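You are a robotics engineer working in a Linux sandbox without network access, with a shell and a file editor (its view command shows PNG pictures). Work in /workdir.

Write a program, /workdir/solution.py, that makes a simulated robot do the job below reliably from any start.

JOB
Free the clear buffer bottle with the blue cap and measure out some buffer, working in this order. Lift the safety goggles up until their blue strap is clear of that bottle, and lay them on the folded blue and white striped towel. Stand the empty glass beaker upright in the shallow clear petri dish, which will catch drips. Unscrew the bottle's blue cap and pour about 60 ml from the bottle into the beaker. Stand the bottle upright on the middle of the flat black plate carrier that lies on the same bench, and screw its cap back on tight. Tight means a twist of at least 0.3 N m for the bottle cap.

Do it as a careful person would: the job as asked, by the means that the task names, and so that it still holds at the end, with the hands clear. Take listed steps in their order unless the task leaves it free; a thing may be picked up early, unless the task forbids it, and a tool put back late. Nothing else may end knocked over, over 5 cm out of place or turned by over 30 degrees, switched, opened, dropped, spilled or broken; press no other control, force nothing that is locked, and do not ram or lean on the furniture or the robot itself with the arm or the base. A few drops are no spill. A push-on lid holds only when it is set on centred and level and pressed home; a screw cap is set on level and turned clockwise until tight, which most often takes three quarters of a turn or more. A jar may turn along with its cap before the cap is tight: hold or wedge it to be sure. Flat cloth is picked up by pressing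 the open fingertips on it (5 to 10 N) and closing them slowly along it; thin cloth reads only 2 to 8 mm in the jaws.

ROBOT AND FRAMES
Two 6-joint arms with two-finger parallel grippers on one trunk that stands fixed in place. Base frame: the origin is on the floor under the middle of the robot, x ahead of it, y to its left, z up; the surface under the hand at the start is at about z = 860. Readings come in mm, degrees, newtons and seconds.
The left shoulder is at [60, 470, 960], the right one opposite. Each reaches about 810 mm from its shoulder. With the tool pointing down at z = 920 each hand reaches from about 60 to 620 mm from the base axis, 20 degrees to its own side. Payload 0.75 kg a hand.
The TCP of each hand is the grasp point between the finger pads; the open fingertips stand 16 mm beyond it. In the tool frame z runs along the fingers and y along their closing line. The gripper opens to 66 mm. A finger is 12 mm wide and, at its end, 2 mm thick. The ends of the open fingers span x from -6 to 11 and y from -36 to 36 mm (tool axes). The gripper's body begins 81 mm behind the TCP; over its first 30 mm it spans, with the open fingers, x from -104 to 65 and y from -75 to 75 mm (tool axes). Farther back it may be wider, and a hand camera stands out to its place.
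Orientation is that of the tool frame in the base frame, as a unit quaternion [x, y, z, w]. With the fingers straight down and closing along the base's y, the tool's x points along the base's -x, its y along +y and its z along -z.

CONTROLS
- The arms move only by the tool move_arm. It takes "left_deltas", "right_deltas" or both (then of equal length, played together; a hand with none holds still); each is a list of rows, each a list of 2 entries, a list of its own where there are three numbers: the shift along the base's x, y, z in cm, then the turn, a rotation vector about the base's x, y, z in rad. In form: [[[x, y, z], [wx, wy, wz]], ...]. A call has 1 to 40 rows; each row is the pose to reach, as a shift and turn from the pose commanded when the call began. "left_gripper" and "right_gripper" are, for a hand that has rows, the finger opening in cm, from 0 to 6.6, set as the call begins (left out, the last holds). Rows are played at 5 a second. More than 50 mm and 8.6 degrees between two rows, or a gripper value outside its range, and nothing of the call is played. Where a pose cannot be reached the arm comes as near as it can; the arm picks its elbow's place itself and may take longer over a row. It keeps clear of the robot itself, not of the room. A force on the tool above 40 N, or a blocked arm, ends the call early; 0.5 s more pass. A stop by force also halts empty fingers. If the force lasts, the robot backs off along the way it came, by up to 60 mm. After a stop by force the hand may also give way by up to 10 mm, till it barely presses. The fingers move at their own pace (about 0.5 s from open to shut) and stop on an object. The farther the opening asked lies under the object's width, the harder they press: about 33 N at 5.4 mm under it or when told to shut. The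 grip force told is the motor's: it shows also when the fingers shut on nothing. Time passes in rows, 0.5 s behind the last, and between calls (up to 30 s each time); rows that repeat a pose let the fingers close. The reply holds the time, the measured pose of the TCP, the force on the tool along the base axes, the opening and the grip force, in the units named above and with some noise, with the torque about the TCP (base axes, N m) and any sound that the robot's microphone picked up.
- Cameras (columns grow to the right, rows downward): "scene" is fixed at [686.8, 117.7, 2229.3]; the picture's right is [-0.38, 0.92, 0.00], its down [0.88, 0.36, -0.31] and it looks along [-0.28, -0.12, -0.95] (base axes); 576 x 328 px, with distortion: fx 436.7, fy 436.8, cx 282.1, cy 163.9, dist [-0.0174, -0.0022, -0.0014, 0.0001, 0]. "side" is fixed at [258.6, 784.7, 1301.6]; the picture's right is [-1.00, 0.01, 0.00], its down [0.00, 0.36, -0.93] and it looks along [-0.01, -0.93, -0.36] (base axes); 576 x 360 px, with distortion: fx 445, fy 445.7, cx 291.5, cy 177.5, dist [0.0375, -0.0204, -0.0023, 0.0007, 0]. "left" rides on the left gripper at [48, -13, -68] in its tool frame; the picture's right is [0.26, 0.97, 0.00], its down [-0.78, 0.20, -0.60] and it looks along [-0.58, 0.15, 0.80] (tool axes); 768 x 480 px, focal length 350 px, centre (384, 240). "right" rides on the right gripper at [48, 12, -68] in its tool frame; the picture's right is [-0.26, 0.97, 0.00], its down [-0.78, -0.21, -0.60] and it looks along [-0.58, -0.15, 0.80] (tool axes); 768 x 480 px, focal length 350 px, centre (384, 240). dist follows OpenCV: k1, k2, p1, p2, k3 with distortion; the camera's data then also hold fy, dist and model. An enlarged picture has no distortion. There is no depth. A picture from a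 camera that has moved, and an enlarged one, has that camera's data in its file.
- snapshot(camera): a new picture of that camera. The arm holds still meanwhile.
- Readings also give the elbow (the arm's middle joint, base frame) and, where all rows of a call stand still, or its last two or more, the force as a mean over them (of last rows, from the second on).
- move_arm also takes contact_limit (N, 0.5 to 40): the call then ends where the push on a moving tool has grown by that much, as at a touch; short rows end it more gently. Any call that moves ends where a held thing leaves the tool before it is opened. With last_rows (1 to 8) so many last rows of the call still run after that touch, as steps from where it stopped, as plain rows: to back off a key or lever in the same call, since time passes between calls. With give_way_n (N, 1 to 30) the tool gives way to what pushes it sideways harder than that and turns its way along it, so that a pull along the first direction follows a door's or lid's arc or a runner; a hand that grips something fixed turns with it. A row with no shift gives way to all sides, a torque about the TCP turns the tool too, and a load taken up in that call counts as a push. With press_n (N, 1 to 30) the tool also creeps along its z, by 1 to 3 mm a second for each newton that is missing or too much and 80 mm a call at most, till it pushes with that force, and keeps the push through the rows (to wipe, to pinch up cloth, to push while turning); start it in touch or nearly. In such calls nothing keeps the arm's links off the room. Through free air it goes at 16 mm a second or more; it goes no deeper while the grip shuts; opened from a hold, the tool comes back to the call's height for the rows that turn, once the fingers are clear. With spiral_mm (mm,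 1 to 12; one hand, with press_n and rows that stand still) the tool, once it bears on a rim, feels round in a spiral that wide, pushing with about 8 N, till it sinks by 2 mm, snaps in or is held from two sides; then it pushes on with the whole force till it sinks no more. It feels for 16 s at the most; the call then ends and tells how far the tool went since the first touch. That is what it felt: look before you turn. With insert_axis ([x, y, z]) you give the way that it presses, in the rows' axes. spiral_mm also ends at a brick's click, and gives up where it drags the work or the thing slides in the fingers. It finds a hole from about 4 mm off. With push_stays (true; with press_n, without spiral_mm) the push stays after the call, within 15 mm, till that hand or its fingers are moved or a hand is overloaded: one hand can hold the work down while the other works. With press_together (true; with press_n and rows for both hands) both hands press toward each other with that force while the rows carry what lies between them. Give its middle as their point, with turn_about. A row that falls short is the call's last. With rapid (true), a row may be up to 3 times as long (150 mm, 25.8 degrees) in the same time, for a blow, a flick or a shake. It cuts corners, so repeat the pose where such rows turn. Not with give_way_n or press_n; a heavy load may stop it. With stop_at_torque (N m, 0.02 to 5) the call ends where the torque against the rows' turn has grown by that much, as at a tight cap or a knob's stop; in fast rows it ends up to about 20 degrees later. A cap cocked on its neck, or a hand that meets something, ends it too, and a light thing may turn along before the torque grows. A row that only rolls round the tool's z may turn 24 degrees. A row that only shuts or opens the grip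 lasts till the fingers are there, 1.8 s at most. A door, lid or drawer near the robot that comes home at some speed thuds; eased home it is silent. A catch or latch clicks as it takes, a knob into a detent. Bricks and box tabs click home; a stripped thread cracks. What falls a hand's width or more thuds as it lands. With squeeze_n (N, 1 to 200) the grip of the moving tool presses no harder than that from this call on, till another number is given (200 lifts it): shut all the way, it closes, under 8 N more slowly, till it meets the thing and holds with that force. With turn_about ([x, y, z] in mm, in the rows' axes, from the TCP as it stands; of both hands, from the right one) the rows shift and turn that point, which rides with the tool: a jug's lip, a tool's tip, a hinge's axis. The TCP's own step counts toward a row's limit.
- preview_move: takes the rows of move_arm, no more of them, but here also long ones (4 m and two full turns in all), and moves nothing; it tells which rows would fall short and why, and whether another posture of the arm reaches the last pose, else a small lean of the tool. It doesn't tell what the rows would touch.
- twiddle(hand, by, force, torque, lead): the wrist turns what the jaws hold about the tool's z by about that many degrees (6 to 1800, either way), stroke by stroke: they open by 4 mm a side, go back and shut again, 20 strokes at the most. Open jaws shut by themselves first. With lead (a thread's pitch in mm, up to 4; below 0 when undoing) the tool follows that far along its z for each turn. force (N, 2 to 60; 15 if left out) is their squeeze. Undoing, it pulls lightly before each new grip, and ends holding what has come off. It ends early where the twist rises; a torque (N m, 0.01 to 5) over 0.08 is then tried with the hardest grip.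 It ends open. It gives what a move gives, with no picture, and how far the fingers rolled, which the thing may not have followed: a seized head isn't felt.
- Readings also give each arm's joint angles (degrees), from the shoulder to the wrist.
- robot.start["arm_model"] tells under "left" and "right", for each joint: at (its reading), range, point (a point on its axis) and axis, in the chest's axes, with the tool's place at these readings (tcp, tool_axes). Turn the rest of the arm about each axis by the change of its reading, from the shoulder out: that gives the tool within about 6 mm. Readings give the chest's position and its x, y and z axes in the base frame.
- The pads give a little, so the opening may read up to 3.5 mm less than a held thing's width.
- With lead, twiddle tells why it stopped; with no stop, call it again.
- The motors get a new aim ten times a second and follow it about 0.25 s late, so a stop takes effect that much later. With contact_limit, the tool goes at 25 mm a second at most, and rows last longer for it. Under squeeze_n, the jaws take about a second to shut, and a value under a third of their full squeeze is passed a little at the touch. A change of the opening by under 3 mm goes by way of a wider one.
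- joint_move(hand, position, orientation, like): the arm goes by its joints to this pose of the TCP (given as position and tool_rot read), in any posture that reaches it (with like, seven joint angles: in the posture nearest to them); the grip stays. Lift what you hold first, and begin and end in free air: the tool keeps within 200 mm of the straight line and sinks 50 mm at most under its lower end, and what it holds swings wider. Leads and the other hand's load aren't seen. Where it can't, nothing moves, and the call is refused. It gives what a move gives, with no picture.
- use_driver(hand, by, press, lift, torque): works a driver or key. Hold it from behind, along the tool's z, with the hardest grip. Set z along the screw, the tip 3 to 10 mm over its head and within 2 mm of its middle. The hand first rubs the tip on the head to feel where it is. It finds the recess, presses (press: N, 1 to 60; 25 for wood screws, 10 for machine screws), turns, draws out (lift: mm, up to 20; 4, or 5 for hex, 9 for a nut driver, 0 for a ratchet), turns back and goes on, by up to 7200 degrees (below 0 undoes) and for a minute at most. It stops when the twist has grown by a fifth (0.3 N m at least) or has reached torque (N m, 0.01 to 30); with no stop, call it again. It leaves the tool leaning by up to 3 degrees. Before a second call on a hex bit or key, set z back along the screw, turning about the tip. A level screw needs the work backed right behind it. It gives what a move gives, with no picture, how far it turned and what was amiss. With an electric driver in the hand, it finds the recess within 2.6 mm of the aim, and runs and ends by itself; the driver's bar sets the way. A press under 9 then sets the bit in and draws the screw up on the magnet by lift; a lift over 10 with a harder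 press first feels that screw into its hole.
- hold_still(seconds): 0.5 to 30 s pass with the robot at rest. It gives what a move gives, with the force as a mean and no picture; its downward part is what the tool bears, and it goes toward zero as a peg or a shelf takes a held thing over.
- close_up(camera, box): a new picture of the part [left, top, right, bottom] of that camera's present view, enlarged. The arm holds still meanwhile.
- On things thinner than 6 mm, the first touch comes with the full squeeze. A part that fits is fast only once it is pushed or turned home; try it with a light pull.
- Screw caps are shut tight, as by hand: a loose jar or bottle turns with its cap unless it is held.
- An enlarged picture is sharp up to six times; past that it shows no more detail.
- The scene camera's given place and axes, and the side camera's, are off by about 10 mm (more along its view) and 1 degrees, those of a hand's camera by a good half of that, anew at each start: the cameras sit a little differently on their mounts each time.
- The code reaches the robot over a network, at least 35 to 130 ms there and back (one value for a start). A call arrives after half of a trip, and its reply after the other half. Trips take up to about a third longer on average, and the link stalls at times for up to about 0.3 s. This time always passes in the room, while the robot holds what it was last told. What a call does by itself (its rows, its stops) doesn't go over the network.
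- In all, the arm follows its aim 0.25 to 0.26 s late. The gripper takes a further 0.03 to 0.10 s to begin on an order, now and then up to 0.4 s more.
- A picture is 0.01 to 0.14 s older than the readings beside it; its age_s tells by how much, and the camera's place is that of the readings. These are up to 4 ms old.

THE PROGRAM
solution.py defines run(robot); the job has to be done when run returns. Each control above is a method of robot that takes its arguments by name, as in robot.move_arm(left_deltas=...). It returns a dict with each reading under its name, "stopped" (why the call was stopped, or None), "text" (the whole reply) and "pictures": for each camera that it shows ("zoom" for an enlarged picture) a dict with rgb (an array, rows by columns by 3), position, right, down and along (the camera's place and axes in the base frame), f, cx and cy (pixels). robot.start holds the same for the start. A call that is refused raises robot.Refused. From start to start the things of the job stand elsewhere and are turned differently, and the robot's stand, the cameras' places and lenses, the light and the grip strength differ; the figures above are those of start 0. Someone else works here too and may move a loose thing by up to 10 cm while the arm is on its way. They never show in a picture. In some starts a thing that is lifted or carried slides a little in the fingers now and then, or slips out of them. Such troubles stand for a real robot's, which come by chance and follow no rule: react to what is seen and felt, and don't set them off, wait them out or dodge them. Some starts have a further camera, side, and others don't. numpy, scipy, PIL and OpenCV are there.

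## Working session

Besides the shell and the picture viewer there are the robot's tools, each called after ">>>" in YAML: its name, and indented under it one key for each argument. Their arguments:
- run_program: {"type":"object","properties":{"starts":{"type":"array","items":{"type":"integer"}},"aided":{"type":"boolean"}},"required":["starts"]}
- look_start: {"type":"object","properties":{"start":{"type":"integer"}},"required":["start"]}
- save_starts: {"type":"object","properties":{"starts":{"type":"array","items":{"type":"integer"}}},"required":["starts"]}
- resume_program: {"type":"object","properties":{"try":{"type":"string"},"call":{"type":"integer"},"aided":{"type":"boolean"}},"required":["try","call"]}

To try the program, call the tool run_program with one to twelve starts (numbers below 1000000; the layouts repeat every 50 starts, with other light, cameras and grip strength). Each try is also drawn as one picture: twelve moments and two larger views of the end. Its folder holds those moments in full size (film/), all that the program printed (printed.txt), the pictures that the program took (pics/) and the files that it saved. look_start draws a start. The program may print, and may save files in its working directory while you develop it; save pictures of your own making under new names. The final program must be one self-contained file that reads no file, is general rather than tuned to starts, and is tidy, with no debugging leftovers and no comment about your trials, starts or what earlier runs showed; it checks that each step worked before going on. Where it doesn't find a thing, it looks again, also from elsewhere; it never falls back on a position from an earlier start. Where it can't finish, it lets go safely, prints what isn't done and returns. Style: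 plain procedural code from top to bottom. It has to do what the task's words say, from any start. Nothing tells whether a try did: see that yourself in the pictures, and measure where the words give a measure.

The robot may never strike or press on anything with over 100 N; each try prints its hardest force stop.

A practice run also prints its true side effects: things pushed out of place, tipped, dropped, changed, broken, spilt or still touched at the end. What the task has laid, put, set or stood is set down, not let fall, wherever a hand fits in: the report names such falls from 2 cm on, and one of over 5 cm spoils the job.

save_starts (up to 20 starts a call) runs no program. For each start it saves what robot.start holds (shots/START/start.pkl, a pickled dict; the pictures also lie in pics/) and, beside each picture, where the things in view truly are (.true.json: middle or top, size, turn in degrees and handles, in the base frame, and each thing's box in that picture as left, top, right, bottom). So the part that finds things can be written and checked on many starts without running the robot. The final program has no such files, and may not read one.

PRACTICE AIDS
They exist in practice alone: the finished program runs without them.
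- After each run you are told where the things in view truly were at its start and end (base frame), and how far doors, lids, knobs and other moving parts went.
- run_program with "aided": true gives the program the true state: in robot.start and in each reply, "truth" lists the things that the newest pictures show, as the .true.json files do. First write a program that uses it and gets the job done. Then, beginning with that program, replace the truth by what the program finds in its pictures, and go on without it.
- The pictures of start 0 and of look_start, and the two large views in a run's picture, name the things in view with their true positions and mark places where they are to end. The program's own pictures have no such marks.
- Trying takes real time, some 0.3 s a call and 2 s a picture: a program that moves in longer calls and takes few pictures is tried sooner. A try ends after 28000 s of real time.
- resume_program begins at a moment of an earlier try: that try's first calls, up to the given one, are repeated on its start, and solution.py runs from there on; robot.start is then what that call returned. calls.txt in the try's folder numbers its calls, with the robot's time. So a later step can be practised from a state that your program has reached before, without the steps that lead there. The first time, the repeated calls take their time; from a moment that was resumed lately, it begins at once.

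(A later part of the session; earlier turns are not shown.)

View /workdir/pics/m.png

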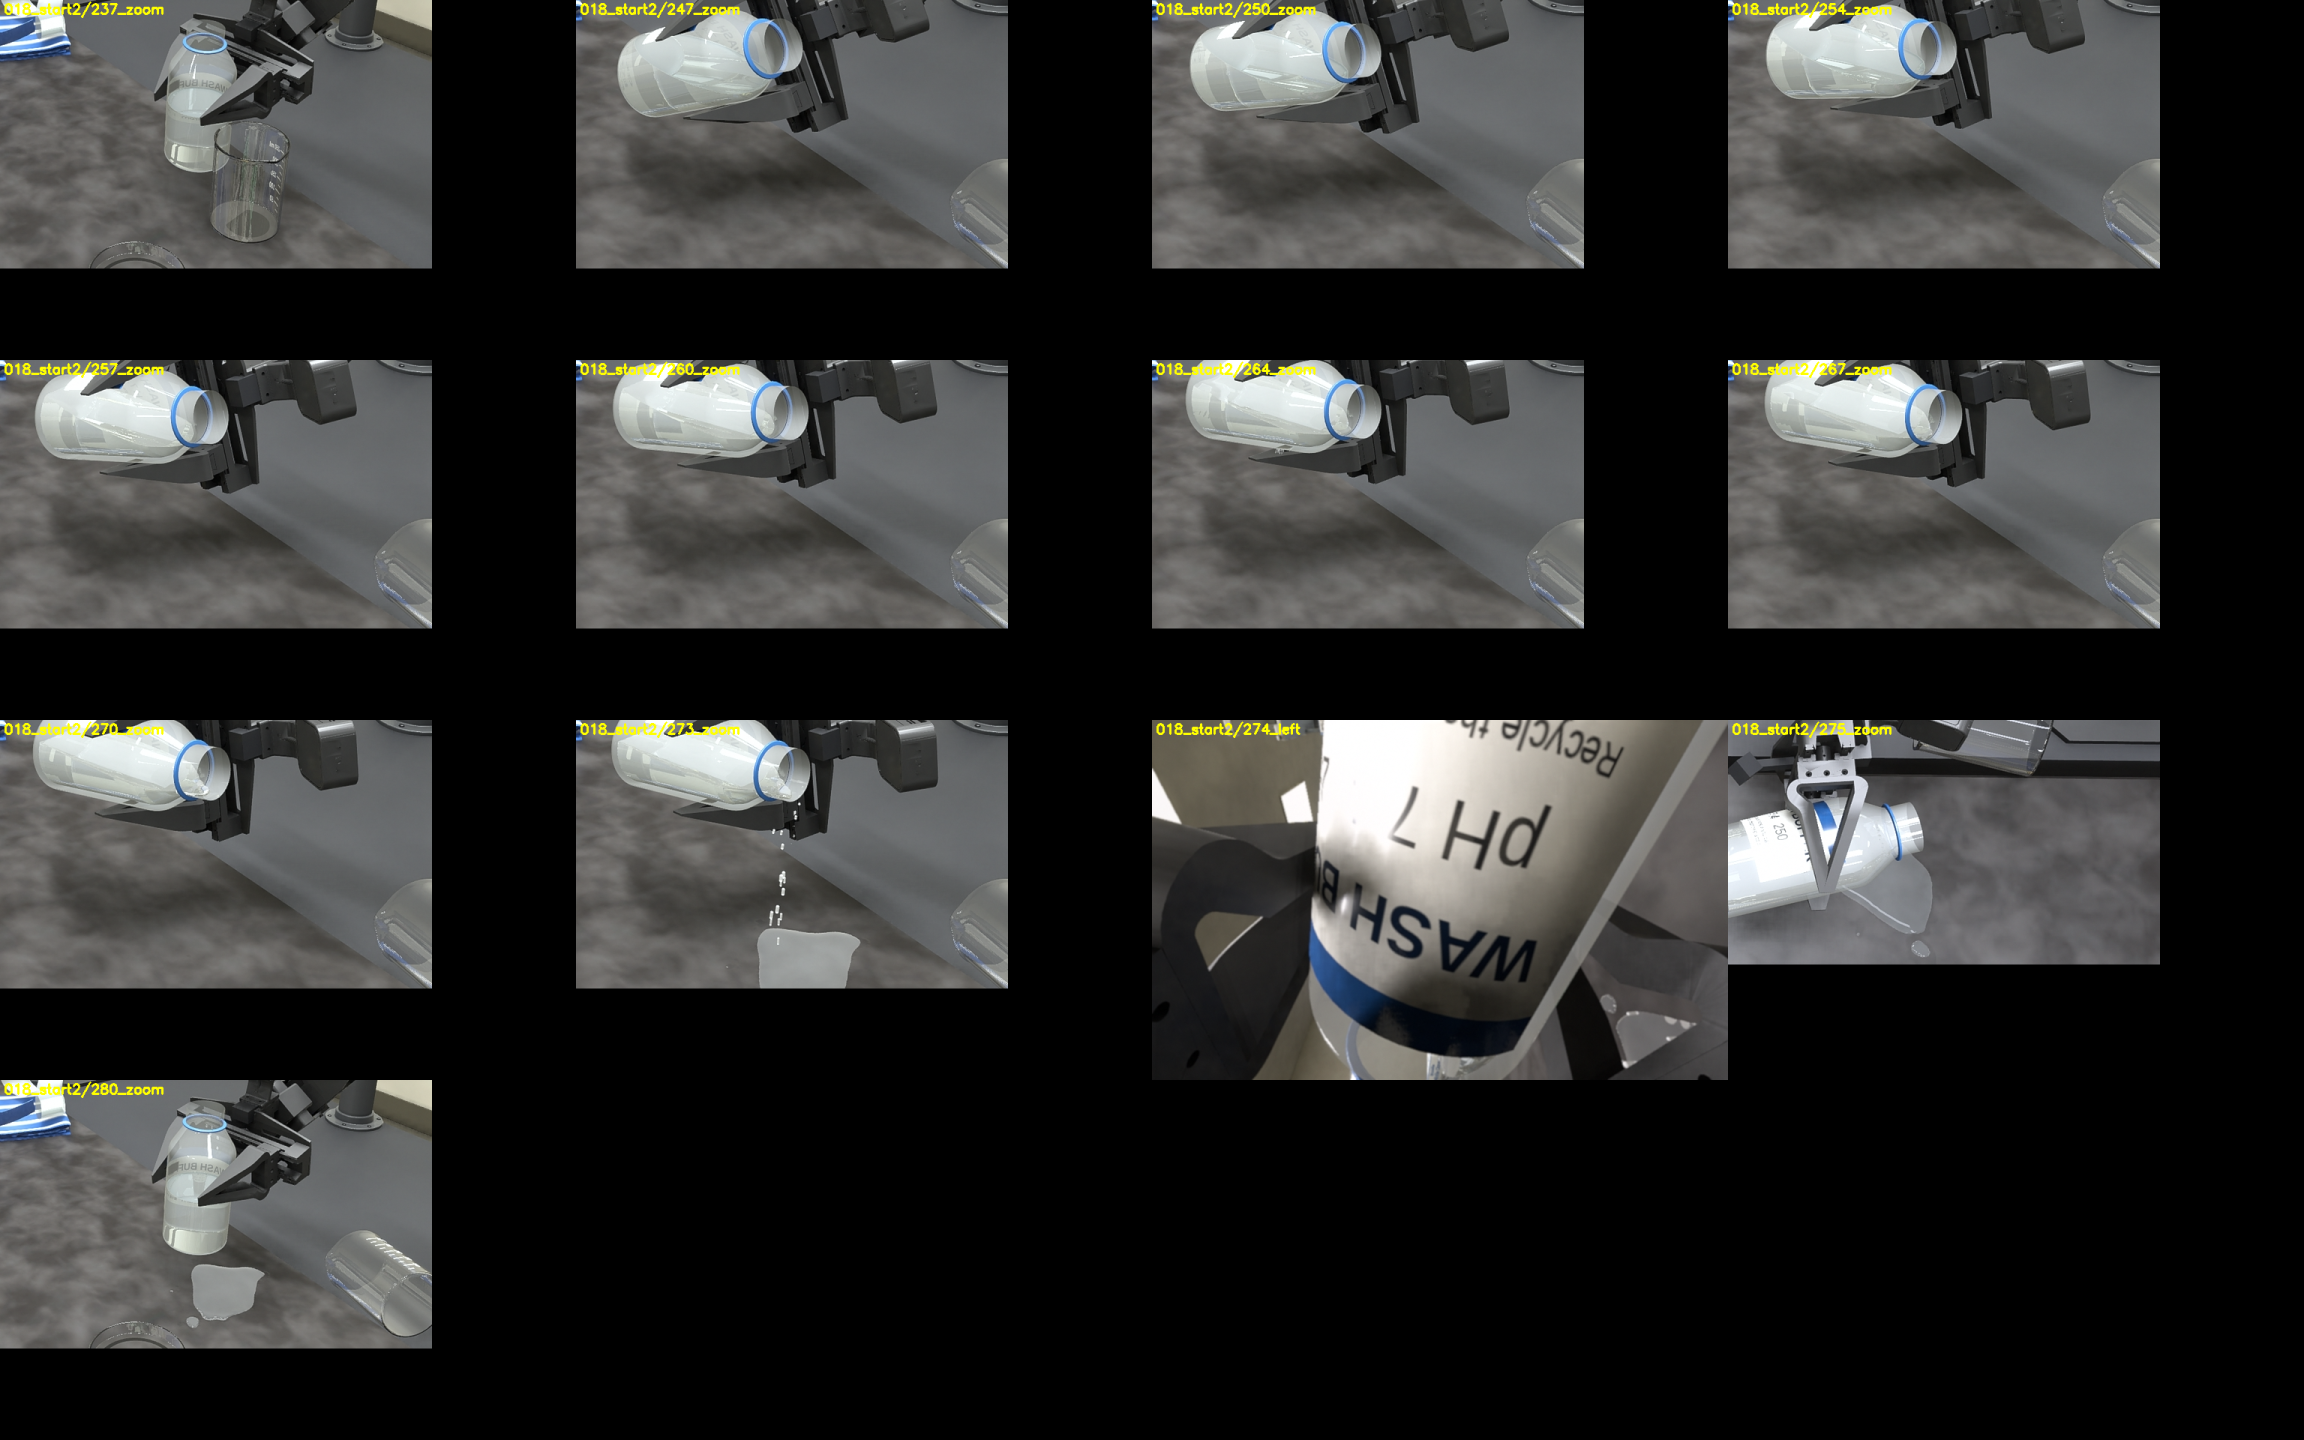

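```bash
cd /workdir && ls && ls src dev runs | head -100 && wc -l src/*.py && cat src/a_arm.py src/b_move.py
```

```text
__pycache__
dev
pics
runs
shots
solution.py
src
start0
dev:
ba0.py
ba1.py
boxfit.py
build.sh
cal2.py
cal3.py
cal4.py
chk0.py
crop.py
dbg.py
exp1.py
exp10.py
exp11.py
exp12.py
exp2.py
exp3.py
exp4.py
exp5.py
exp6.py
exp7.py
exp8.py
exp9.py
fing0.py
fr0.py
fr1.py
fr2.py
intr.py
kin.py
lib0.py
m2.pkl
m22.pkl
m5.pkl
model0.py
model1.py
mont.py
off.py
plot.py
reach.py
summ.py
vis0.py

runs:
003_start2
004_start2
005_start2
006_start2
006_start22
006_start5
007_start2
008_start13
008_start2
009_start2
010_start2
011_start2
012_start2
013_start2
014_start2
015_start22
016_start22
017_start22
018_start2

src:
a_arm.py
b_move.py
c_cam.py
d_cal.py
  169 src/a_arm.py
   92 src/b_move.py
   95 src/c_cam.py
  150 src/d_cal.py
  506 total
import itertools

import cv2
import numpy as np
from scipy.optimize import least_squares
from scipy.spatial.transform import Rotation

# Lengths are in mm, in the base frame. A pose is a pair (position, rotation matrix).
BENCH = 860.0
UP = np.array([0.0, 0.0, 1.0])
HANDS = ("left", "right")
SHOULDER = {"left": np.array([60.0, 470.0, 960.0]), "right": np.array([60.0, -470.0, 960.0])}
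UPPER_ARM = np.array([60.0, 0.0, 300.0])
FOREARM, HAND_LENGTH = 300.0, 200.0
JOINT_LOW = np.radians([-175, -104, 14, -175, -105, -175])
JOINT_HIGH = np.radians([175, 70, 160, 175, 126, 175])
FRICTION = np.radians([0.2, 1.05, 0.42, 0.15, 0.2, 0.2])  # how far a command leads a moving joint
SAG = np.radians([0, 0.5, 0.6, 0, 0, 0])

# The robot, its newest readings, and the calibration found at this start.
now = {}
aim = {}
lead = {}
joint_offset = {}
mount = {}


class Trouble(Exception):
    """A step did not work."""


# ---------------------------------------------------------------- geometry

def rot(vector):
    return cv2.Rodrigues(np.asarray(vector, float))[0]


def rotvec(matrix):
    return Rotation.from_matrix(matrix).as_rotvec()


def rot_y(angle):
    c, s = np.cos(angle), np.sin(angle)
    return np.array([[c, 0, s], [0, 1, 0], [-s, 0, c]])


def rot_z(angle):
    c, s = np.cos(angle), np.sin(angle)
    return np.array([[c, -s, 0], [s, c, 0], [0, 0, 1]])


def length(vector):
    return float(np.linalg.norm(vector))


def unit(vector):
    return np.asarray(vector, float) / length(vector)


def degrees_between(a, b):
    return float(np.degrees(np.arccos(np.clip((np.sum(a * b) - 1) / 2, -1, 1))))


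def heading(vector):
    return float(np.degrees(np.arctan2(vector[1], vector[0])))


def level(degrees):
    return rot_z(np.radians(degrees))[:, 0]


def at(point, z):
    return np.array([point[0], point[1], z], float)


def tool(towards, pitch, roll=0.0):
    """Fingers pointing to a heading, raised by pitch from straight down, and rolled."""
    return rot_z(np.radians(towards)) @ rot_y(np.radians(180 - pitch)) @ rot_z(np.radians(roll))


def compose(a, b):
    return a[0] + a[1] @ b[0], a[1] @ b[1]


def inverse(a):
    return -a[1].T @ a[0], a[1].T


def place(pose, points):
    return np.asarray(points, float) @ pose[1].T + pose[0]


def shifted(pose, shift):
    return pose[0] + shift, pose[1]


def turned(pose, point, vector):
    turn = rot(vector)
    return point + turn @ (pose[0] - point), turn @ pose[1]


# ---------------------------------------------------------------- kinematics

def links(hand, q):
    upper = rot_z(q[0]) @ rot_y(q[1])
    elbow = SHOULDER[hand] + upper @ UPPER_ARM
    fore = upper @ rot_y(q[2])
    wrist = elbow + fore[:, 2] * FOREARM
    axes = fore @ rot_z(q[3]) @ rot_y(q[4]) @ rot_z(q[5])
    return elbow, wrist, (wrist + axes[:, 2] * HAND_LENGTH, axes)


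def forward(hand, q):
    return links(hand, q)[2]


def postures(hand, pose):
    """The elbow-up joint angles that reach a pose."""
    wrist = pose[0] - pose[1][:, 2] * HAND_LENGTH - SHOULDER[hand]
    upper, crook = length(UPPER_ARM), np.arctan2(UPPER_ARM[0], UPPER_ARM[2])
    cosine = (wrist @ wrist - upper ** 2 - FOREARM ** 2) / (2 * upper * FOREARM)
    if abs(cosine) > 1:
        return []
    bend = np.arccos(cosine)
    lean = np.arctan2(np.hypot(*wrist[:2]), wrist[2])
    lean -= np.arctan2(FOREARM * np.sin(bend), upper + FOREARM * cosine)
    swing = np.arctan2(wrist[1], wrist[0])
    m = (rot_z(swing) @ rot_y(lean + bend)).T @ pose[1]
    found = [np.array([swing, lean - crook, bend + crook, np.arctan2(s * m[1, 2], s * m[0, 2]),
                       s * np.arccos(np.clip(m[2, 2], -1, 1)), np.arctan2(s * m[2, 1], -s * m[2, 0])])
             for s in (1, -1)]
    return [q for q in found if joint_room(hand, q) > 0]


def joint_room(hand, q):
    """Degrees left to the nearest joint end."""
    motor = q - joint_offset[hand]
    return float(np.degrees(min((motor - JOINT_LOW).min(), (JOINT_HIGH - motor).min())))


def nearest_posture(hand, pose, q):
    return min(postures(hand, pose), key=lambda other: np.abs(other - q).sum(), default=None)


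def motor_angles(hand):
    side = -1 if hand == "left" else 1
    return np.radians(now[hand + "_joint angles"])[[0, 1, 3, 4, 5, 6]] * [side, 1, 1, side, 1, side]


def joints(hand):
    return motor_angles(hand) + joint_offset[hand]


def reading(hand):
    return np.array(now[hand + "_position"]), Rotation.from_quat(now[hand + "_tool_rot"]).as_matrix()


def correction(hand, motor, offset):
    """What takes a pose as the motors tell it to the true pose."""
    return compose(forward(hand, motor + offset), inverse(forward(hand, motor)))


def pose_of(hand):
    return compose(correction(hand, motor_angles(hand), joint_offset[hand]), reading(hand))


def gap(hand):
    return now[hand + "_finger_gap"]


# ---------------------------------------------------------------- motion

def call(control, **arguments):
    reply = getattr(now["robot"], control)(**arguments)
    now.update({key: value for key, value in reply.items() if key.startswith(HANDS) or key == "time"})
    return reply


def forget_aim(hand):
    aim[hand], lead[hand] = motor_angles(hand) - SAG, np.zeros(6)


def play(hand, path, rest=1, **options):
    """Run through true joint angles, leading each joint by its friction. Returns why it stopped, or None."""
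    start, ahead = joints(hand), lead[hand]
    bias = aim[hand] - start - ahead
    poses = [forward(hand, aim[hand])]
    for before, q in zip([start] + path, path):
        ahead = np.clip(ahead + 12 * (q - before), -FRICTION, FRICTION)
        poses += between(poses[-1], forward(hand, q + bias + ahead), 48, 8.3)
    poses += poses[-1:] * rest
    for first in range(0, len(poses) - 1, 40):
        origin = poses[first]
        rows = [[((pose[0] - origin[0]) / 10).tolist(), rotvec(pose[1] @ origin[1].T).tolist()]
                for pose in poses[first + 1:first + 41]]
        stopped = call("move_arm", **{hand + "_deltas": rows}, **options)["stopped"]
        if stopped:
            forget_aim(hand)
            return stopped
    aim[hand] = path[-1] + bias + ahead
    stuck = np.abs(joints(hand) - start) < np.radians(0.15)
    lead[hand] = np.clip(ahead + stuck * (path[-1] - joints(hand)), -FRICTION, FRICTION)
    return None


def between(a, b, step, turn):
    """Poses on the straight way from a to b, without a."""
    vector = rotvec(b[1] @ a[1].T)
    count = int(max(1, np.ceil(length(b[0] - a[0]) / step), np.ceil(np.degrees(length(vector)) / turn)))
    return [(a[0] + (b[0] - a[0]) * k / count, rot(vector * k / count) @ a[1]) for k in range(1, count + 1)]


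def track(hand, poses, q):
    """Joint angles that follow close poses from q on without a jump, or None."""
    path = []
    for pose in poses:
        following = nearest_posture(hand, pose, q)
        if following is None or np.abs(following - q).max() > 0.6:
            return None
        q = following
        path.append(q)
    return path


def joint_line(hand, a, b, step=40.0, turn=7.0):
    """Joint angles on the even way from a to b, without a, close enough to be rows."""
    poses = [forward(hand, a + (b - a) * k / 12) for k in range(13)]
    longest = max(max(length(p[0] - n[0]) / step, degrees_between(p[1], n[1]) / turn)
                  for p, n in zip(poses, poses[1:]))
    count = int(max(1, np.ceil(12 * longest), np.ceil(np.degrees(np.abs(b - a).max()) / (1.5 * turn))))
    return [a + (b - a) * k / count for k in range(1, count + 1)]


def slide(hand, pose, step=20.0, turn=4.0, **options):
    """Move straight to a true pose. Returns why the arm stopped early, or None."""
    path = track(hand, between(pose_of(hand), pose, step, turn), joints(hand))
    if path is None:
        raise Trouble(f"the {hand} arm cannot follow a straight way")
    return play(hand, path, **options)


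def miss(hand, pose):
    actual = pose_of(hand)
    return length(actual[0] - pose[0]), degrees_between(actual[1], pose[1])


def settle(hand, pose, tolerance=1.0, tries=4):
    """Correct what the soft joints left over. Returns the distance that remains."""
    for _ in range(tries):
        distance, angle = miss(hand, pose)
        if distance < tolerance and angle < 0.7 * tolerance:
            break
        slide(hand, pose)
    return miss(hand, pose)[0]


def grip(hand, opening, rows=4, **options):
    still = [[[0, 0, 0], [0, 0, 0]]] * rows
    call("move_arm", **{hand + "_deltas": still, hand + "_gripper": opening / 10}, **options)
    return gap(hand)
```

```bash
cd /workdir && cat src/c_cam.py src/d_cal.py
```

```text
# ---------------------------------------------------------------- cameras

# A finger's tip edge, a point on each silhouette edge that leaves it, and its hull, as
# (x, distance outward from the jaw's face, z) in the tool frame.
TIP_OUTLINE = np.array([[12.5, 9.6, -3], [8.6, 1.4, 15.9], [8.6, 0.1, 15.9], [-1.2, 0.1, 15.9], [-13.4, 3.2, -20]])
FINGER_HULL = np.array([[9, 0, 16], [-1.5, 0, 16], [9, 2, 16], [-1.5, 2, 16], [-28, 6, -62], [-28, 30, -62],
                        [27, 5, -45], [27, 28, -45], [30, 5, -55], [30, 28, -55], [25, 5, -66], [25, 30, -66]], float)


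def finger(points, side, opening):
    return (points + [0, opening / 2, 0]) * [1, side, 1]


def told_pose(picture):
    axes = np.stack([picture["right"], picture["down"], picture["along"]], 1)
    return np.array(picture["position"], float), Rotation.from_matrix(axes).as_matrix()


def make_view(camera, picture):
    view = dict(picture, camera=camera, told=told_pose(picture))
    if camera in HANDS:
        view.update(motor=motor_angles(camera), gap=gap(camera),
                    reading=compose(view["told"], inverse(mount[camera, "told"])))
    view["pose"] = true_camera(view, joint_offset, mount)
    return view


def true_camera(view, offsets, mounts):
    camera = view["camera"]
    if camera not in HANDS:
        return compose(view["told"], mounts[camera])
    hand = compose(correction(camera, view["motor"], offsets[camera]), view["reading"])
    return compose(hand, mounts[camera])


def snapshot(camera):
    return make_view(camera, call("snapshot", camera=camera)["pictures"][camera])


def project(view, points, pose=None):
    """Pixel places (column, row) of points; those behind the camera land far outside."""
    local = place(inverse(pose or view["pose"]), points)
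    x, y = np.moveaxis(local[..., :2] / np.maximum(local[..., 2:], 1e-3), -1, 0)
    if "dist" in view:
        k1, k2, p1, p2, k3 = view["dist"]
        r = np.minimum(x * x + y * y, 2.0)
        gain = 1 + r * (k1 + r * (k2 + r * k3))
        x, y = x * gain + 2 * p1 * x * y + p2 * (r + 2 * x * x), y * gain + p1 * (r + 2 * y * y) + 2 * p2 * x * y
    pixels = np.stack([view["cx"] + view["f"] * x, view["cy"] + view.get("fy", view["f"]) * y], -1)
    return np.clip(pixels - 0.5, -3e4, 3e4)


def sample(image, pixels):
    flat = pixels.reshape(pixels.shape[0], -1, 2).astype(np.float32)
    values = cv2.remap(image, flat, None, cv2.INTER_LINEAR)
    return values.reshape(pixels.shape[:-1] + image.shape[2:])


def close_up(camera, centre, radius):
    """An enlarged view of a ball of space."""
    whole = now["whole", camera]
    if camera in HANDS:
        whole = dict(whole, pose=compose(pose_of(camera), mount[camera]))
    height, width = whole["rgb"].shape[:2]
    depth = max(place(inverse(whole["pose"]), centre)[2], 1.0)
    half = np.clip(radius * whole["f"] / depth, height / 12, height / 2) * np.array([width / height, 1])
    middle = np.clip(project(whole, centre), half, [width, height] - half)
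    box = np.round(np.r_[middle - half, middle + half]).astype(int).tolist()
    return make_view(camera, call("close_up", camera=camera, box=box)["pictures"]["zoom"])


def past_fingers(view, margin):
    """Where a hand camera's own fingers, grown by a margin in pixels, do not hide the room."""
    clear = np.ones(view["rgb"].shape[:2], np.uint8)
    if view["camera"] in HANDS:
        for side in (-1, 1):
            pixels = project(view, finger(FINGER_HULL, side, view["gap"]), mount[view["camera"]])
            hull = cv2.convexHull(np.round(pixels).astype(np.int32))
            cv2.fillConvexPoly(clear, hull, 0)
            cv2.polylines(clear, [hull], True, 0, int(2 * margin + 1))
    return clear > 0


def log_grey(view, blur=0.7):
    return np.log(cv2.GaussianBlur(view["rgb"].astype(np.float32).mean(2), (0, 0), blur) + 8)


bench_origin = np.array([150.0, -620.0])


def bench_grid(cell, z=BENCH):
    x, y = np.meshgrid(np.arange(150, 800, cell), np.arange(-620, 620, cell), indexing="ij")
    return np.stack([x, y, np.full_like(x, z, dtype=float)], -1)


# ---------------------------------------------------------------- calibration

# For the left hand (mirrored for the right): TCP, heading, pitch and roll of each survey view.
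SURVEY = [((330, 330, 1110), -25, 0, 0), ((420, 230, 1080), -35, -10, -70), ((330, 130, 1090), -50, 0, 10),
          ((400, -40, 1090), -60, 42, 165), ((300, 20, 1080), -25, 40, 150), ((370, 230, 1080), -75, 45, 100),
          ((300, 330, 1070), 15, 40, 140), ((380, 400, 1090), -10, 0, 60)]


def bench_pattern(view, cell, margin):
    """The bench's mottling as a view sees it, laid flat, and where it is usable."""
    grid = bench_grid(cell)
    colour = view["rgb"].astype(np.float32)
    plain = past_fingers(view, margin) & (np.ptp(colour, axis=2) < 0.25 * colour.max(2) + 8) & (colour.max(2) < 235)
    pixels = project(view, grid)
    ray = grid - view["pose"][0]
    footprint = (ray @ view["pose"][1][:, 2]) ** 2 / view["f"] / np.abs(ray[..., 2])
    usable = (sample(plain.astype(np.float32), pixels) > 0.99) & (footprint < 4)
    flat = sample(log_grey(view), pixels)

    def smooth(image, mm):
        weight = cv2.GaussianBlur(usable.astype(np.float32), (0, 0), mm / cell)
        return cv2.GaussianBlur(image * usable, (0, 0), mm / cell) / (weight + 1e-6)

    edges = np.abs(smooth(flat, 1.0) - smooth(flat, 3.0)) > 0.055
    usable &= cv2.dilate(edges.astype(np.uint8), np.ones((int(10 / cell) | 1,) * 2)) == 0
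    pattern = smooth(flat, 1.1 * cell) - smooth(flat, 6 * cell)
    pattern = np.clip(pattern / (np.sqrt(smooth(pattern ** 2, 18)) + 0.006), -2, 2) * usable
    return pattern.astype(np.float32), usable.astype(np.float32)


def match_patterns(a, b, search, half=15):
    """Grid places in pattern a and their likes in pattern b, as rows of (i, j, i, j)."""
    size, found = 2 * half + 1, []
    cover = [cv2.blur(usable, (size, size), borderType=cv2.BORDER_CONSTANT) for _, usable in (a, b)]
    wide = np.pad(b[0], search + half)
    for i, j in np.argwhere(((cover[0] > 0.6) & (cover[1] > 0.5))[half:-half:half, half:-half:half]) * half + half:
        patch, mask = (image[i - half:i + half + 1, j - half:j + half + 1] for image in a)
        window = wide[i:i + 2 * search + size, j:j + 2 * search + size]
        energy = np.maximum(cv2.matchTemplate(window ** 2, mask, cv2.TM_CCORR), 0.4 * (patch ** 2).sum())
        score = cv2.matchTemplate(window, patch, cv2.TM_CCORR) / np.sqrt(energy * (patch ** 2).sum() + 1e-6)
        u, v = np.unravel_index(score.argmax(), score.shape)
        if score[u, v] > (0.6 if search > 8 else 0.72) and 0 < min(u, v) and max(u, v) < 2 * search:
            di, dj = peak_shift(score[u - 1:u + 2, v]), peak_shift(score[u, v - 1:v + 2])
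            found.append([i, j, i + u + di - search, j + v + dj - search])
    found = np.array(found, np.float32).reshape(-1, 4)
    if search <= 8:
        return found
    if len(found) < 5:
        return found[:0]
    warp, agree = cv2.estimateAffine2D(found[:, :2].copy(), found[:, 2:].copy(), ransacReprojThreshold=1.8)
    if warp is None or agree.sum() < 5 or np.abs(warp[:, :2] - np.eye(2)).max() > 0.25:
        return found[:0]
    return found[agree[:, 0] > 0]


def peak_shift(three):
    return float((three[2] - three[0]) / (2 * max(2 * three[1] - three[0] - three[2], 1e-9)))


def find_fingertips(hand, views):
    """Pixel places of both tips: their outline is the one edge that stays put in all views."""
    slopes = [np.clip(np.stack(np.gradient(log_grey(view, 1.0))[::-1], -1), -0.1, 0.1) for view in views]
    slope, view, tips = np.mean(slopes, 0), views[0], []
    shifts = np.stack(np.meshgrid(*[np.arange(-36, 36.1, 0.5)] * 2), -1).reshape(-1, 2)
    for side in (-1, 1):
        outline = project(view, finger(TIP_OUTLINE, side, view["gap"]), mount[hand])
        score = 0
        for a, b in (outline[0:2], outline[2:4], outline[3:5]):
            outward = -side * unit([b[1] - a[1], a[0] - b[0]])
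            along = a + (b - a) * np.linspace(0.08, 0.92, 14)[:, None]
            score = score + sample(slope @ outward.astype(np.float32), along + shifts[:, None]).mean(1)
        tips.append(outline[2] + shifts[score.argmax()])
    return np.array(tips)


def calibration_from(x):
    offsets = {hand: np.radians(x[12 * k:12 * k + 6]) for k, hand in enumerate(HANDS)}
    mounts = {hand: compose(mount[hand, "told"], (x[12 * k + 6:12 * k + 9], rot(np.radians(x[12 * k + 9:12 * k + 12]))))
              for k, hand in enumerate(HANDS)}
    mounts["scene"] = x[24:27], rot(np.radians(x[27:30]))
    return offsets, mounts


def fit_calibration(x, views, index, rays, tips, softness):
    """Joint offsets and camera mounts under which matched rays meet on the bench."""
    spread = np.array([1, 1, 1, 2.5, 2.5, 2.5, 5, 5, 8, 0.7, 0.7, 0.7] * 2 + [8, 8, 16, 1, 1, 1])
    sharpness = np.array([1.0 if view["camera"] in HANDS else 0.3 for view in views])[index]
    hand_views = {view["camera"]: view for view in views if view["camera"] in HANDS}

    def bench_errors(offsets, mounts):
        positions, axes = (np.array(part)[index] for part in zip(*[true_camera(v, offsets, mounts) for v in views]))
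        way = np.einsum("nkij,nkj->nki", axes, rays)
        way *= (BENCH - positions[..., 2:]) / way[..., 2:]
        apart = np.diff((positions + way)[..., :2], axis=1)[:, 0]
        return apart * 500 / np.linalg.norm(np.linalg.norm(way, axis=2) * sharpness, axis=1)[:, None]

    def errors(x):
        offsets, mounts = calibration_from(x)
        tip_errors = [project(view, finger(TIP_OUTLINE[2], side, view["gap"]), mounts[hand]) - tip
                      for hand, view in hand_views.items() for side, tip in zip((-1, 1), tips[hand])]
        return np.r_[(bench_errors(offsets, mounts) * weight).ravel(), 2 * np.ravel(tip_errors), x / spread]

    for scale in softness:
        apart = np.linalg.norm(bench_errors(*calibration_from(x)), axis=1, keepdims=True)
        weight = 0.5 / np.sqrt(1 + (apart / scale) ** 2) / max(1, scale / 2)
        x = least_squares(errors, x, method="lm", max_nfev=70).x
    return x, np.linalg.norm(bench_errors(*calibration_from(x)), axis=1)


def calibrate(views):
    """Find the joints' offsets and the cameras' true mounts. Returns whether the views agree."""
    x = np.zeros(30)
    for cell, search, margin, softness in [(2.5, 32, 25, (40, 15, 6, 3)), (2.5, 20, 12, (10, 5, 2)),
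                                           (1.5, 6, 8, (3, 1)), (1.5, 4, 8, (1, 1))]:
        patterns = [bench_pattern(view, cell, margin) for view in views]
        index, rays = [], []
        for a, b in itertools.combinations(range(len(views)), 2):
            if views[a]["camera"] in HANDS or views[b]["camera"] in HANDS:
                for found in match_patterns(patterns[a], patterns[b], search):
                    points = [at(bench_origin + cell * part, BENCH) for part in (found[:2], found[2:])]
                    index.append([a, b])
                    rays.append([place(inverse(views[k]["pose"]), point) for k, point in zip((a, b), points)])
        if len(index) < 30:
            return False
        tips = {hand: find_fingertips(hand, [view for view in views if view["camera"] == hand]) for hand in HANDS}
        x, apart = fit_calibration(x, views, np.array(index), np.array(rays), tips, softness)
        offsets, mounts = calibration_from(x)
        joint_offset.update(offsets)
        mount.update(mounts)
        for view in views:
            view["pose"] = true_camera(view, offsets, mounts)
        DEBUG('cal', cell, search, len(index), np.percentile(apart, [50, 75, 90]).round(2), x.round(2))
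    cameras = np.array([view["camera"] for view in views])[np.array(index)[apart < 2]]
    shared = [np.sum((cameras == a).any(1) & (cameras == b).any(1) & (cameras[:, 0] != cameras[:, 1]))
              for a, b in itertools.combinations(HANDS + ("scene",), 2)]
    DEBUG('shared', shared, tips)
    return np.median(apart) < 1.5 and sorted(shared)[1] > 25


def begin(robot):
    now.clear()
    now.update({key: value for key, value in robot.start.items() if key.startswith(HANDS)}, robot=robot)
    mount["scene"] = np.zeros(3), np.eye(3)
    for hand in HANDS:
        joint_offset[hand], lead[hand], aim[hand] = np.zeros(6), np.zeros(6), motor_angles(hand)
        mount[hand] = mount[hand, "told"] = compose(inverse(reading(hand)), told_pose(robot.start["pictures"][hand]))
    for camera in HANDS + ("scene",):
        now["whole", camera] = make_view(camera, robot.start["pictures"][camera])
```

```bash
cd /workdir && cat dev/dbg.py dev/build.sh dev/off.py dev/cal3.py dev/chk0.py
```

```text
import pickle, time as _time
np.set_printoptions(precision=2, suppress=True, linewidth=220)
LOG=[]
def DEBUG(*a):
    with open('debug.txt','a') as f: print('[%.0f]'%now.get('time',0),*a,file=f)
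def keep(tag,v): LOG.append((tag,v)); return v
def save():
    pickle.dump({'log':LOG,'offset':joint_offset,'mount':mount,'lead':lead,'aim':aim,'now':{k:v for k,v in now.items() if k!='robot'}},open('log.pkl','wb'))
def restore(robot,run,exact=True):
    d=pickle.load(open('/workdir/runs/%s/log.pkl'%run,'rb'))
    joint_offset.update(d['offset']); mount.update(d['mount']); now.update(d['now']); now['robot']=robot
    call('hold_still',seconds=0.5)
    for h in HANDS: forget_aim(h)
    if exact and 'aim' in d: aim.update(d['aim']); lead.update(d['lead'])
def truth(r,name):
    return [t for t in r['truth'] if t['name']==name and ('centre' in t or name=='bench carrier')][0]
def jgo(hand,pose,q=None,**kw):
    q=nearest_posture(hand,pose,joints(hand) if q is None else np.radians(q))
    assert q is not None,'no ik'
    return play(hand,joint_line(hand,joints(hand),q),**kw)
def err(hand,pose):
    a=pose_of(hand); return np.r_[a[0]-pose[0],np.degrees(rotvec(a[1]@pose[1].T))].round(1)
def st(hand): return 'gap',gap(hand),now[hand+'_finger_force'],'F',now[hand+'_force'],'T',now[hand+'_torque']
def fine(hand,pose,n=4,tol=1.0,**kw):
    slide(hand,pose,**kw); out=[err(hand,pose)]
    for k in range(n):
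        d,a=miss(hand,pose)
        if d<tol and a<.7: break
        slide(hand,pose); out.append(err(hand,pose))
    return ' '.join(map(str,out))
def tr(r,*names):
    return [(t['name'],t['centre'],t['yaw'],t['tilt'],t['foot_top_z']) for t in r['truth'] if t['name'] in names and 'centre' in t]
def peek(cam,c,r,*names):
    v=keep('peek',close_up(cam,np.array(c,float),r)); DEBUG('  peek',len(LOG),tr(now['last'],*names)); return v
def fixside(robot):
    mount['side']=np.zeros(3),np.eye(3); now['whole','side']=make_view('side',robot.snapshot(camera='side')['pictures']['side'])
_call=call
def call(control,**a):
    r=_call(control,**a); now['last']={k:v for k,v in r.items() if k!='pictures'}
    if r.get('stopped'): DEBUG('STOP',control,r['stopped'])
    for k in r:
        if 'sound' in k or 'hear' in k or 'short' in k: DEBUG('NOTE',k,r[k])
    return r
def rel():
    try: return _rel()
    except IndexError: return 'no truth'
def _rel():
    b,c=truth(now['last'],'buffer bottle'),truth(now['last'],'bottle cap')
    return 'cap-b %s %d tilt %d %d b %s %d'%(np.array(c['centre'])-b['centre'],(c['yaw']-b['yaw'])%360,b['tilt'],c['tilt'],b['centre'],b['yaw'])
def jac(h,q):
    p,R=forward(h,q); J=np.zeros((6,6))
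    for i in range(6):
        d=np.zeros(6); d[i]=1e-5; p2,R2=forward(h,q+d); J[:3,i]=(p2-p)/1e-5/1000; J[3:,i]=rotvec(R2@R.T)/1e-5
    return J
_play=play
def play(hand,path,rest=1,**o):
    r=_play(hand,path,rest,**o); m=miss(hand,forward(hand,path[-1]))
    if m[0]>25 or m[1]>8: DEBUG('MISS',hand,m,np.degrees(path[-1]),now['last']['text'][-400:])
    return r
cd /workdir; cat src/*.py dev/dbg.py "$@" > solution.py; python3 -m py_compile solution.py; date
import sys,glob,json
sys.path.insert(0,'/workdir/dev')
for _f in sorted(glob.glob('/workdir/src/*.py'))+['/workdir/dev/dbg.py']: exec(compile(open(_f).read(),_f,'exec'))
from mont import montage
def load(run):
    d=pickle.load(open(f'/workdir/runs/{run}/log.pkl','rb'))
    joint_offset.update(d['offset']); mount.update(d['mount']); now.update(d['now']); return d['log']
def fix(v): v['pose']=true_camera(v,joint_offset,mount); return v
def bgr(v,g=.7): return np.ascontiguousarray((255*(v['rgb'][...,::-1]/255.)**g).astype(np.uint8))
def draw(im,v,P,col=(0,255,0),closed=False,k=1):
    cv2.polylines(im,[np.round(((project(v,P)+.5)*k-.5)*8).astype(np.int32)],closed,col,1,cv2.LINE_AA,3)
def old_views(run):
    out=[]
    for t,r in pickle.load(open(f'/workdir/runs/{run}/log.pkl','rb')):
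        if t=='snap':
            h=list(r['pictures'])[0]; now.update(r['state']); out.append(make_view(h,r['pictures'][h]))
    return out
def facing(v,centre,r,n=400,up=UP):
    "the view resampled on a plane through centre that faces the camera"
    a=unit(centre-v['pose'][0]); x=unit(np.cross(a,up)); y=np.cross(a,x); t=np.linspace(-r,r,n)
    P=centre+t[None,:,None]*x+t[:,None,None]*y
    w=dict(v,pose=(v['pose'][0],np.stack([x,y,a],1)),f=length(centre-v['pose'][0])*(n-1)/2/r,cx=n/2,cy=n/2,rgb=sample(v['rgb'],project(v,P))); w.pop('dist',0); w.pop('fy',0); return w
from dev.off import *
def rx(a): return rot([a,0,0])
def fk(h,q,P):
    sh=SHOULDER[h]+P['base']; 
    q=q+np.radians(P['off']); e,w,(p,R)=links(h,q)
    g2=((e+w)/2+ (p-e)*.3-SHOULDER[h])[:2]; g2=np.hypot(*g2)/400; g3=(np.hypot(*(p*.5+w*.5-SHOULDER[h])[:2])-np.hypot(*(e-SHOULDER[h])[:2]))/400
    fore=rot_z(q[0])@rot_y(q[1]+q[2]); a4=fore[:,2]; a5=(fore@rot_z(q[3]))[:,1]; a6=R[:,2]; com=R@[-.15,0,1]
    tq=[0,g2,g3,np.cross(com,-UP)@a4,np.cross(com,-UP)@a5,np.cross(com,-UP)@a6*5]
    q=q+np.radians(P['flex'])*tq+np.radians(P['lash'])*np.tanh(np.array(tq)*30)+np.radians(P['gain'])*(q-[0,0,1.57,0,1.57,0])
    B=rot(np.radians([*P['tilt'],0]))
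    up=B@rot_z(q[0])@rx(np.radians(P['skew'][0]))@rot_y(q[1]); el=sh+up@(UPPER_ARM+[0,P['len'][3],P['len'][0]]); fo=up@rx(np.radians(P['skew'][1]))@rot_y(q[2]); wr=el+fo[:,2]*(300+P['len'][1])
    ax=fo@rot_z(q[3])@rx(np.radians(P['skew'][2]))@rot_y(q[4])@rot_z(q[5]); return wr+ax[:,2]*(200+P['len'][2]),ax
SZ=dict(off=(6,2.5),mp=(3,6),mr=(3,.7),base=(3,5),tilt=(2,.5),len=(4,3),flex=(6,1),lash=(6,.5),gain=(6,.5),skew=(3,.5),foc=(1,.01))
def fit(s,use):
    index,rays,tips,V,jo,mo=pickle.load(open(f'dev/m{s}.pkl','rb')); mount.update(mo)
    sub=np.random.default_rng(0).permutation(len(index))[:2500]; index=index[sub]; rays=rays[sub]
    keys=['off','mp','mr']+use; n=sum(SZ[k][0] for k in keys); spread=np.r_[np.tile(np.concatenate([[SZ[k][1]]*SZ[k][0] for k in keys]),2),10,10,20,1,1,1]
    def un(x):
        out={}
        for i,h in enumerate(HANDS):
            P={k:np.zeros(v[0]) for k,v in SZ.items()}; j=i*n
            for k in keys: P[k]=x[j:j+SZ[k][0]]; j+=SZ[k][0]
            out[h]=P
        return out
    sharp=np.array([1. if v['camera'] in HANDS else .3 for v in V])[index]
    def cams(x):
        P=un(x); M={h:compose(mo[h,'told'],(P[h]['mp'],rot(np.radians(P[h]['mr'])))) for h in HANDS}; C=[]
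        for v in V:
            h=v['camera']
            if h in HANDS: C.append(compose(compose(compose(fk(h,v['motor'],P[h]),inverse(forward(h,v['motor']))),v['reading']),M[h]))
            else: C.append(compose(v['told'],(x[-6:-3],rot(np.radians(x[-3:])))))
        return C,M,P
    def be(C,P):
        pos,ax=(np.array(p)[index] for p in zip(*C)); f=np.array([P[v['camera']]['foc'][0] if v['camera'] in HANDS else 0 for v in V])[index]
        way=np.einsum('nkij,nkj->nki',ax,rays*(1+f[...,None]*[0,0,1])); way*=(BENCH-pos[...,2:])/way[...,2:]
        return np.diff((pos+way)[...,:2],axis=1)[:,0]*500/np.linalg.norm(np.linalg.norm(way,axis=2)*sharp,axis=1)[:,None]
    hv={v['camera']:v for v in V if v['camera'] in HANDS}
    def er(x):
        C,M,P=cams(x); te=[project(v,finger(TIP_OUTLINE[2],sd,v['gap']),M[h])-t for h,v in hv.items() for sd,t in zip((-1,1),tips[h])]
        return np.r_[(be(C,P)*w).ravel(),2*np.ravel(te),x/spread]
    x=np.zeros(2*n+6); w=np.ones((len(index),1))*.3
    for it in range(6):
        r=er(x); J=np.stack([(er(x+np.eye(len(x))[i]*spread[i]*1e-3)-r)/(spread[i]*1e-3) for i in range(len(x))],1); x=x-np.linalg.lstsq(J,r,rcond=None)[0]
        C,M,P=cams(x); ap=np.linalg.norm(be(C,P),axis=1,keepdims=True); w=.7/np.sqrt(1+(ap/(3 if it<2 else 1))**2)
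    print(s,use,np.percentile(ap,[50,75,90]).round(2),*[f"{k} {P['left'][k]} {P['right'][k]}" for k in ['off']+use],sep='  ')
    return C,V
if __name__=='__main__':
  for use in[[],['base'],['tilt'],['len'],['flex'],['lash'],['gain'],['skew'],['foc']]:
    for s in(2,5,22): fit(s,use)
from dev.off import *
def things(s):
    out={}
    for c in('side','scene'):
        for t in json.load(open(f'/workdir/shots/{s}/pics/000_{c}.true.json'))['things']: out[t['name']+('' if 'centre' in t else ' top')]=t
    return out
def circle(c,r,n=60): a=np.linspace(0,2*np.pi,n); return np.asarray(c,float)+r*np.stack([np.cos(a),np.sin(a),0*a],1)
if __name__=='__main__':
  for s in(2,5,22):
    V=dict(load(f'006_start{s}'))['views']; T=things(s); c=np.array(T['bottle cap']['centre']); ims=[]
    print(s,{k:np.degrees(v).round(2) for k,v in joint_offset.items()},mount['scene'][0],np.degrees(rotvec(mount['scene'][1])))
    for v in V:
        fix(v); p=project(v,c)
        if 30<p[0]<v['rgb'].shape[1]-30 and 30<p[1]<v['rgb'].shape[0]-30:
            w=facing(v,c,50,200); im=bgr(w); draw(im,w,circle(c+[0,0,8],21)); cv2.putText(im,v['camera'],(2,12),0,.5,(0,255,255)); ims.append(im)
    montage(ims,f'pics/c{s}.png',9)
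  cv2.imwrite('pics/m.png',np.vstack([cv2.imread(f'pics/c{s}.png') for s in(2,5,22)]))
```

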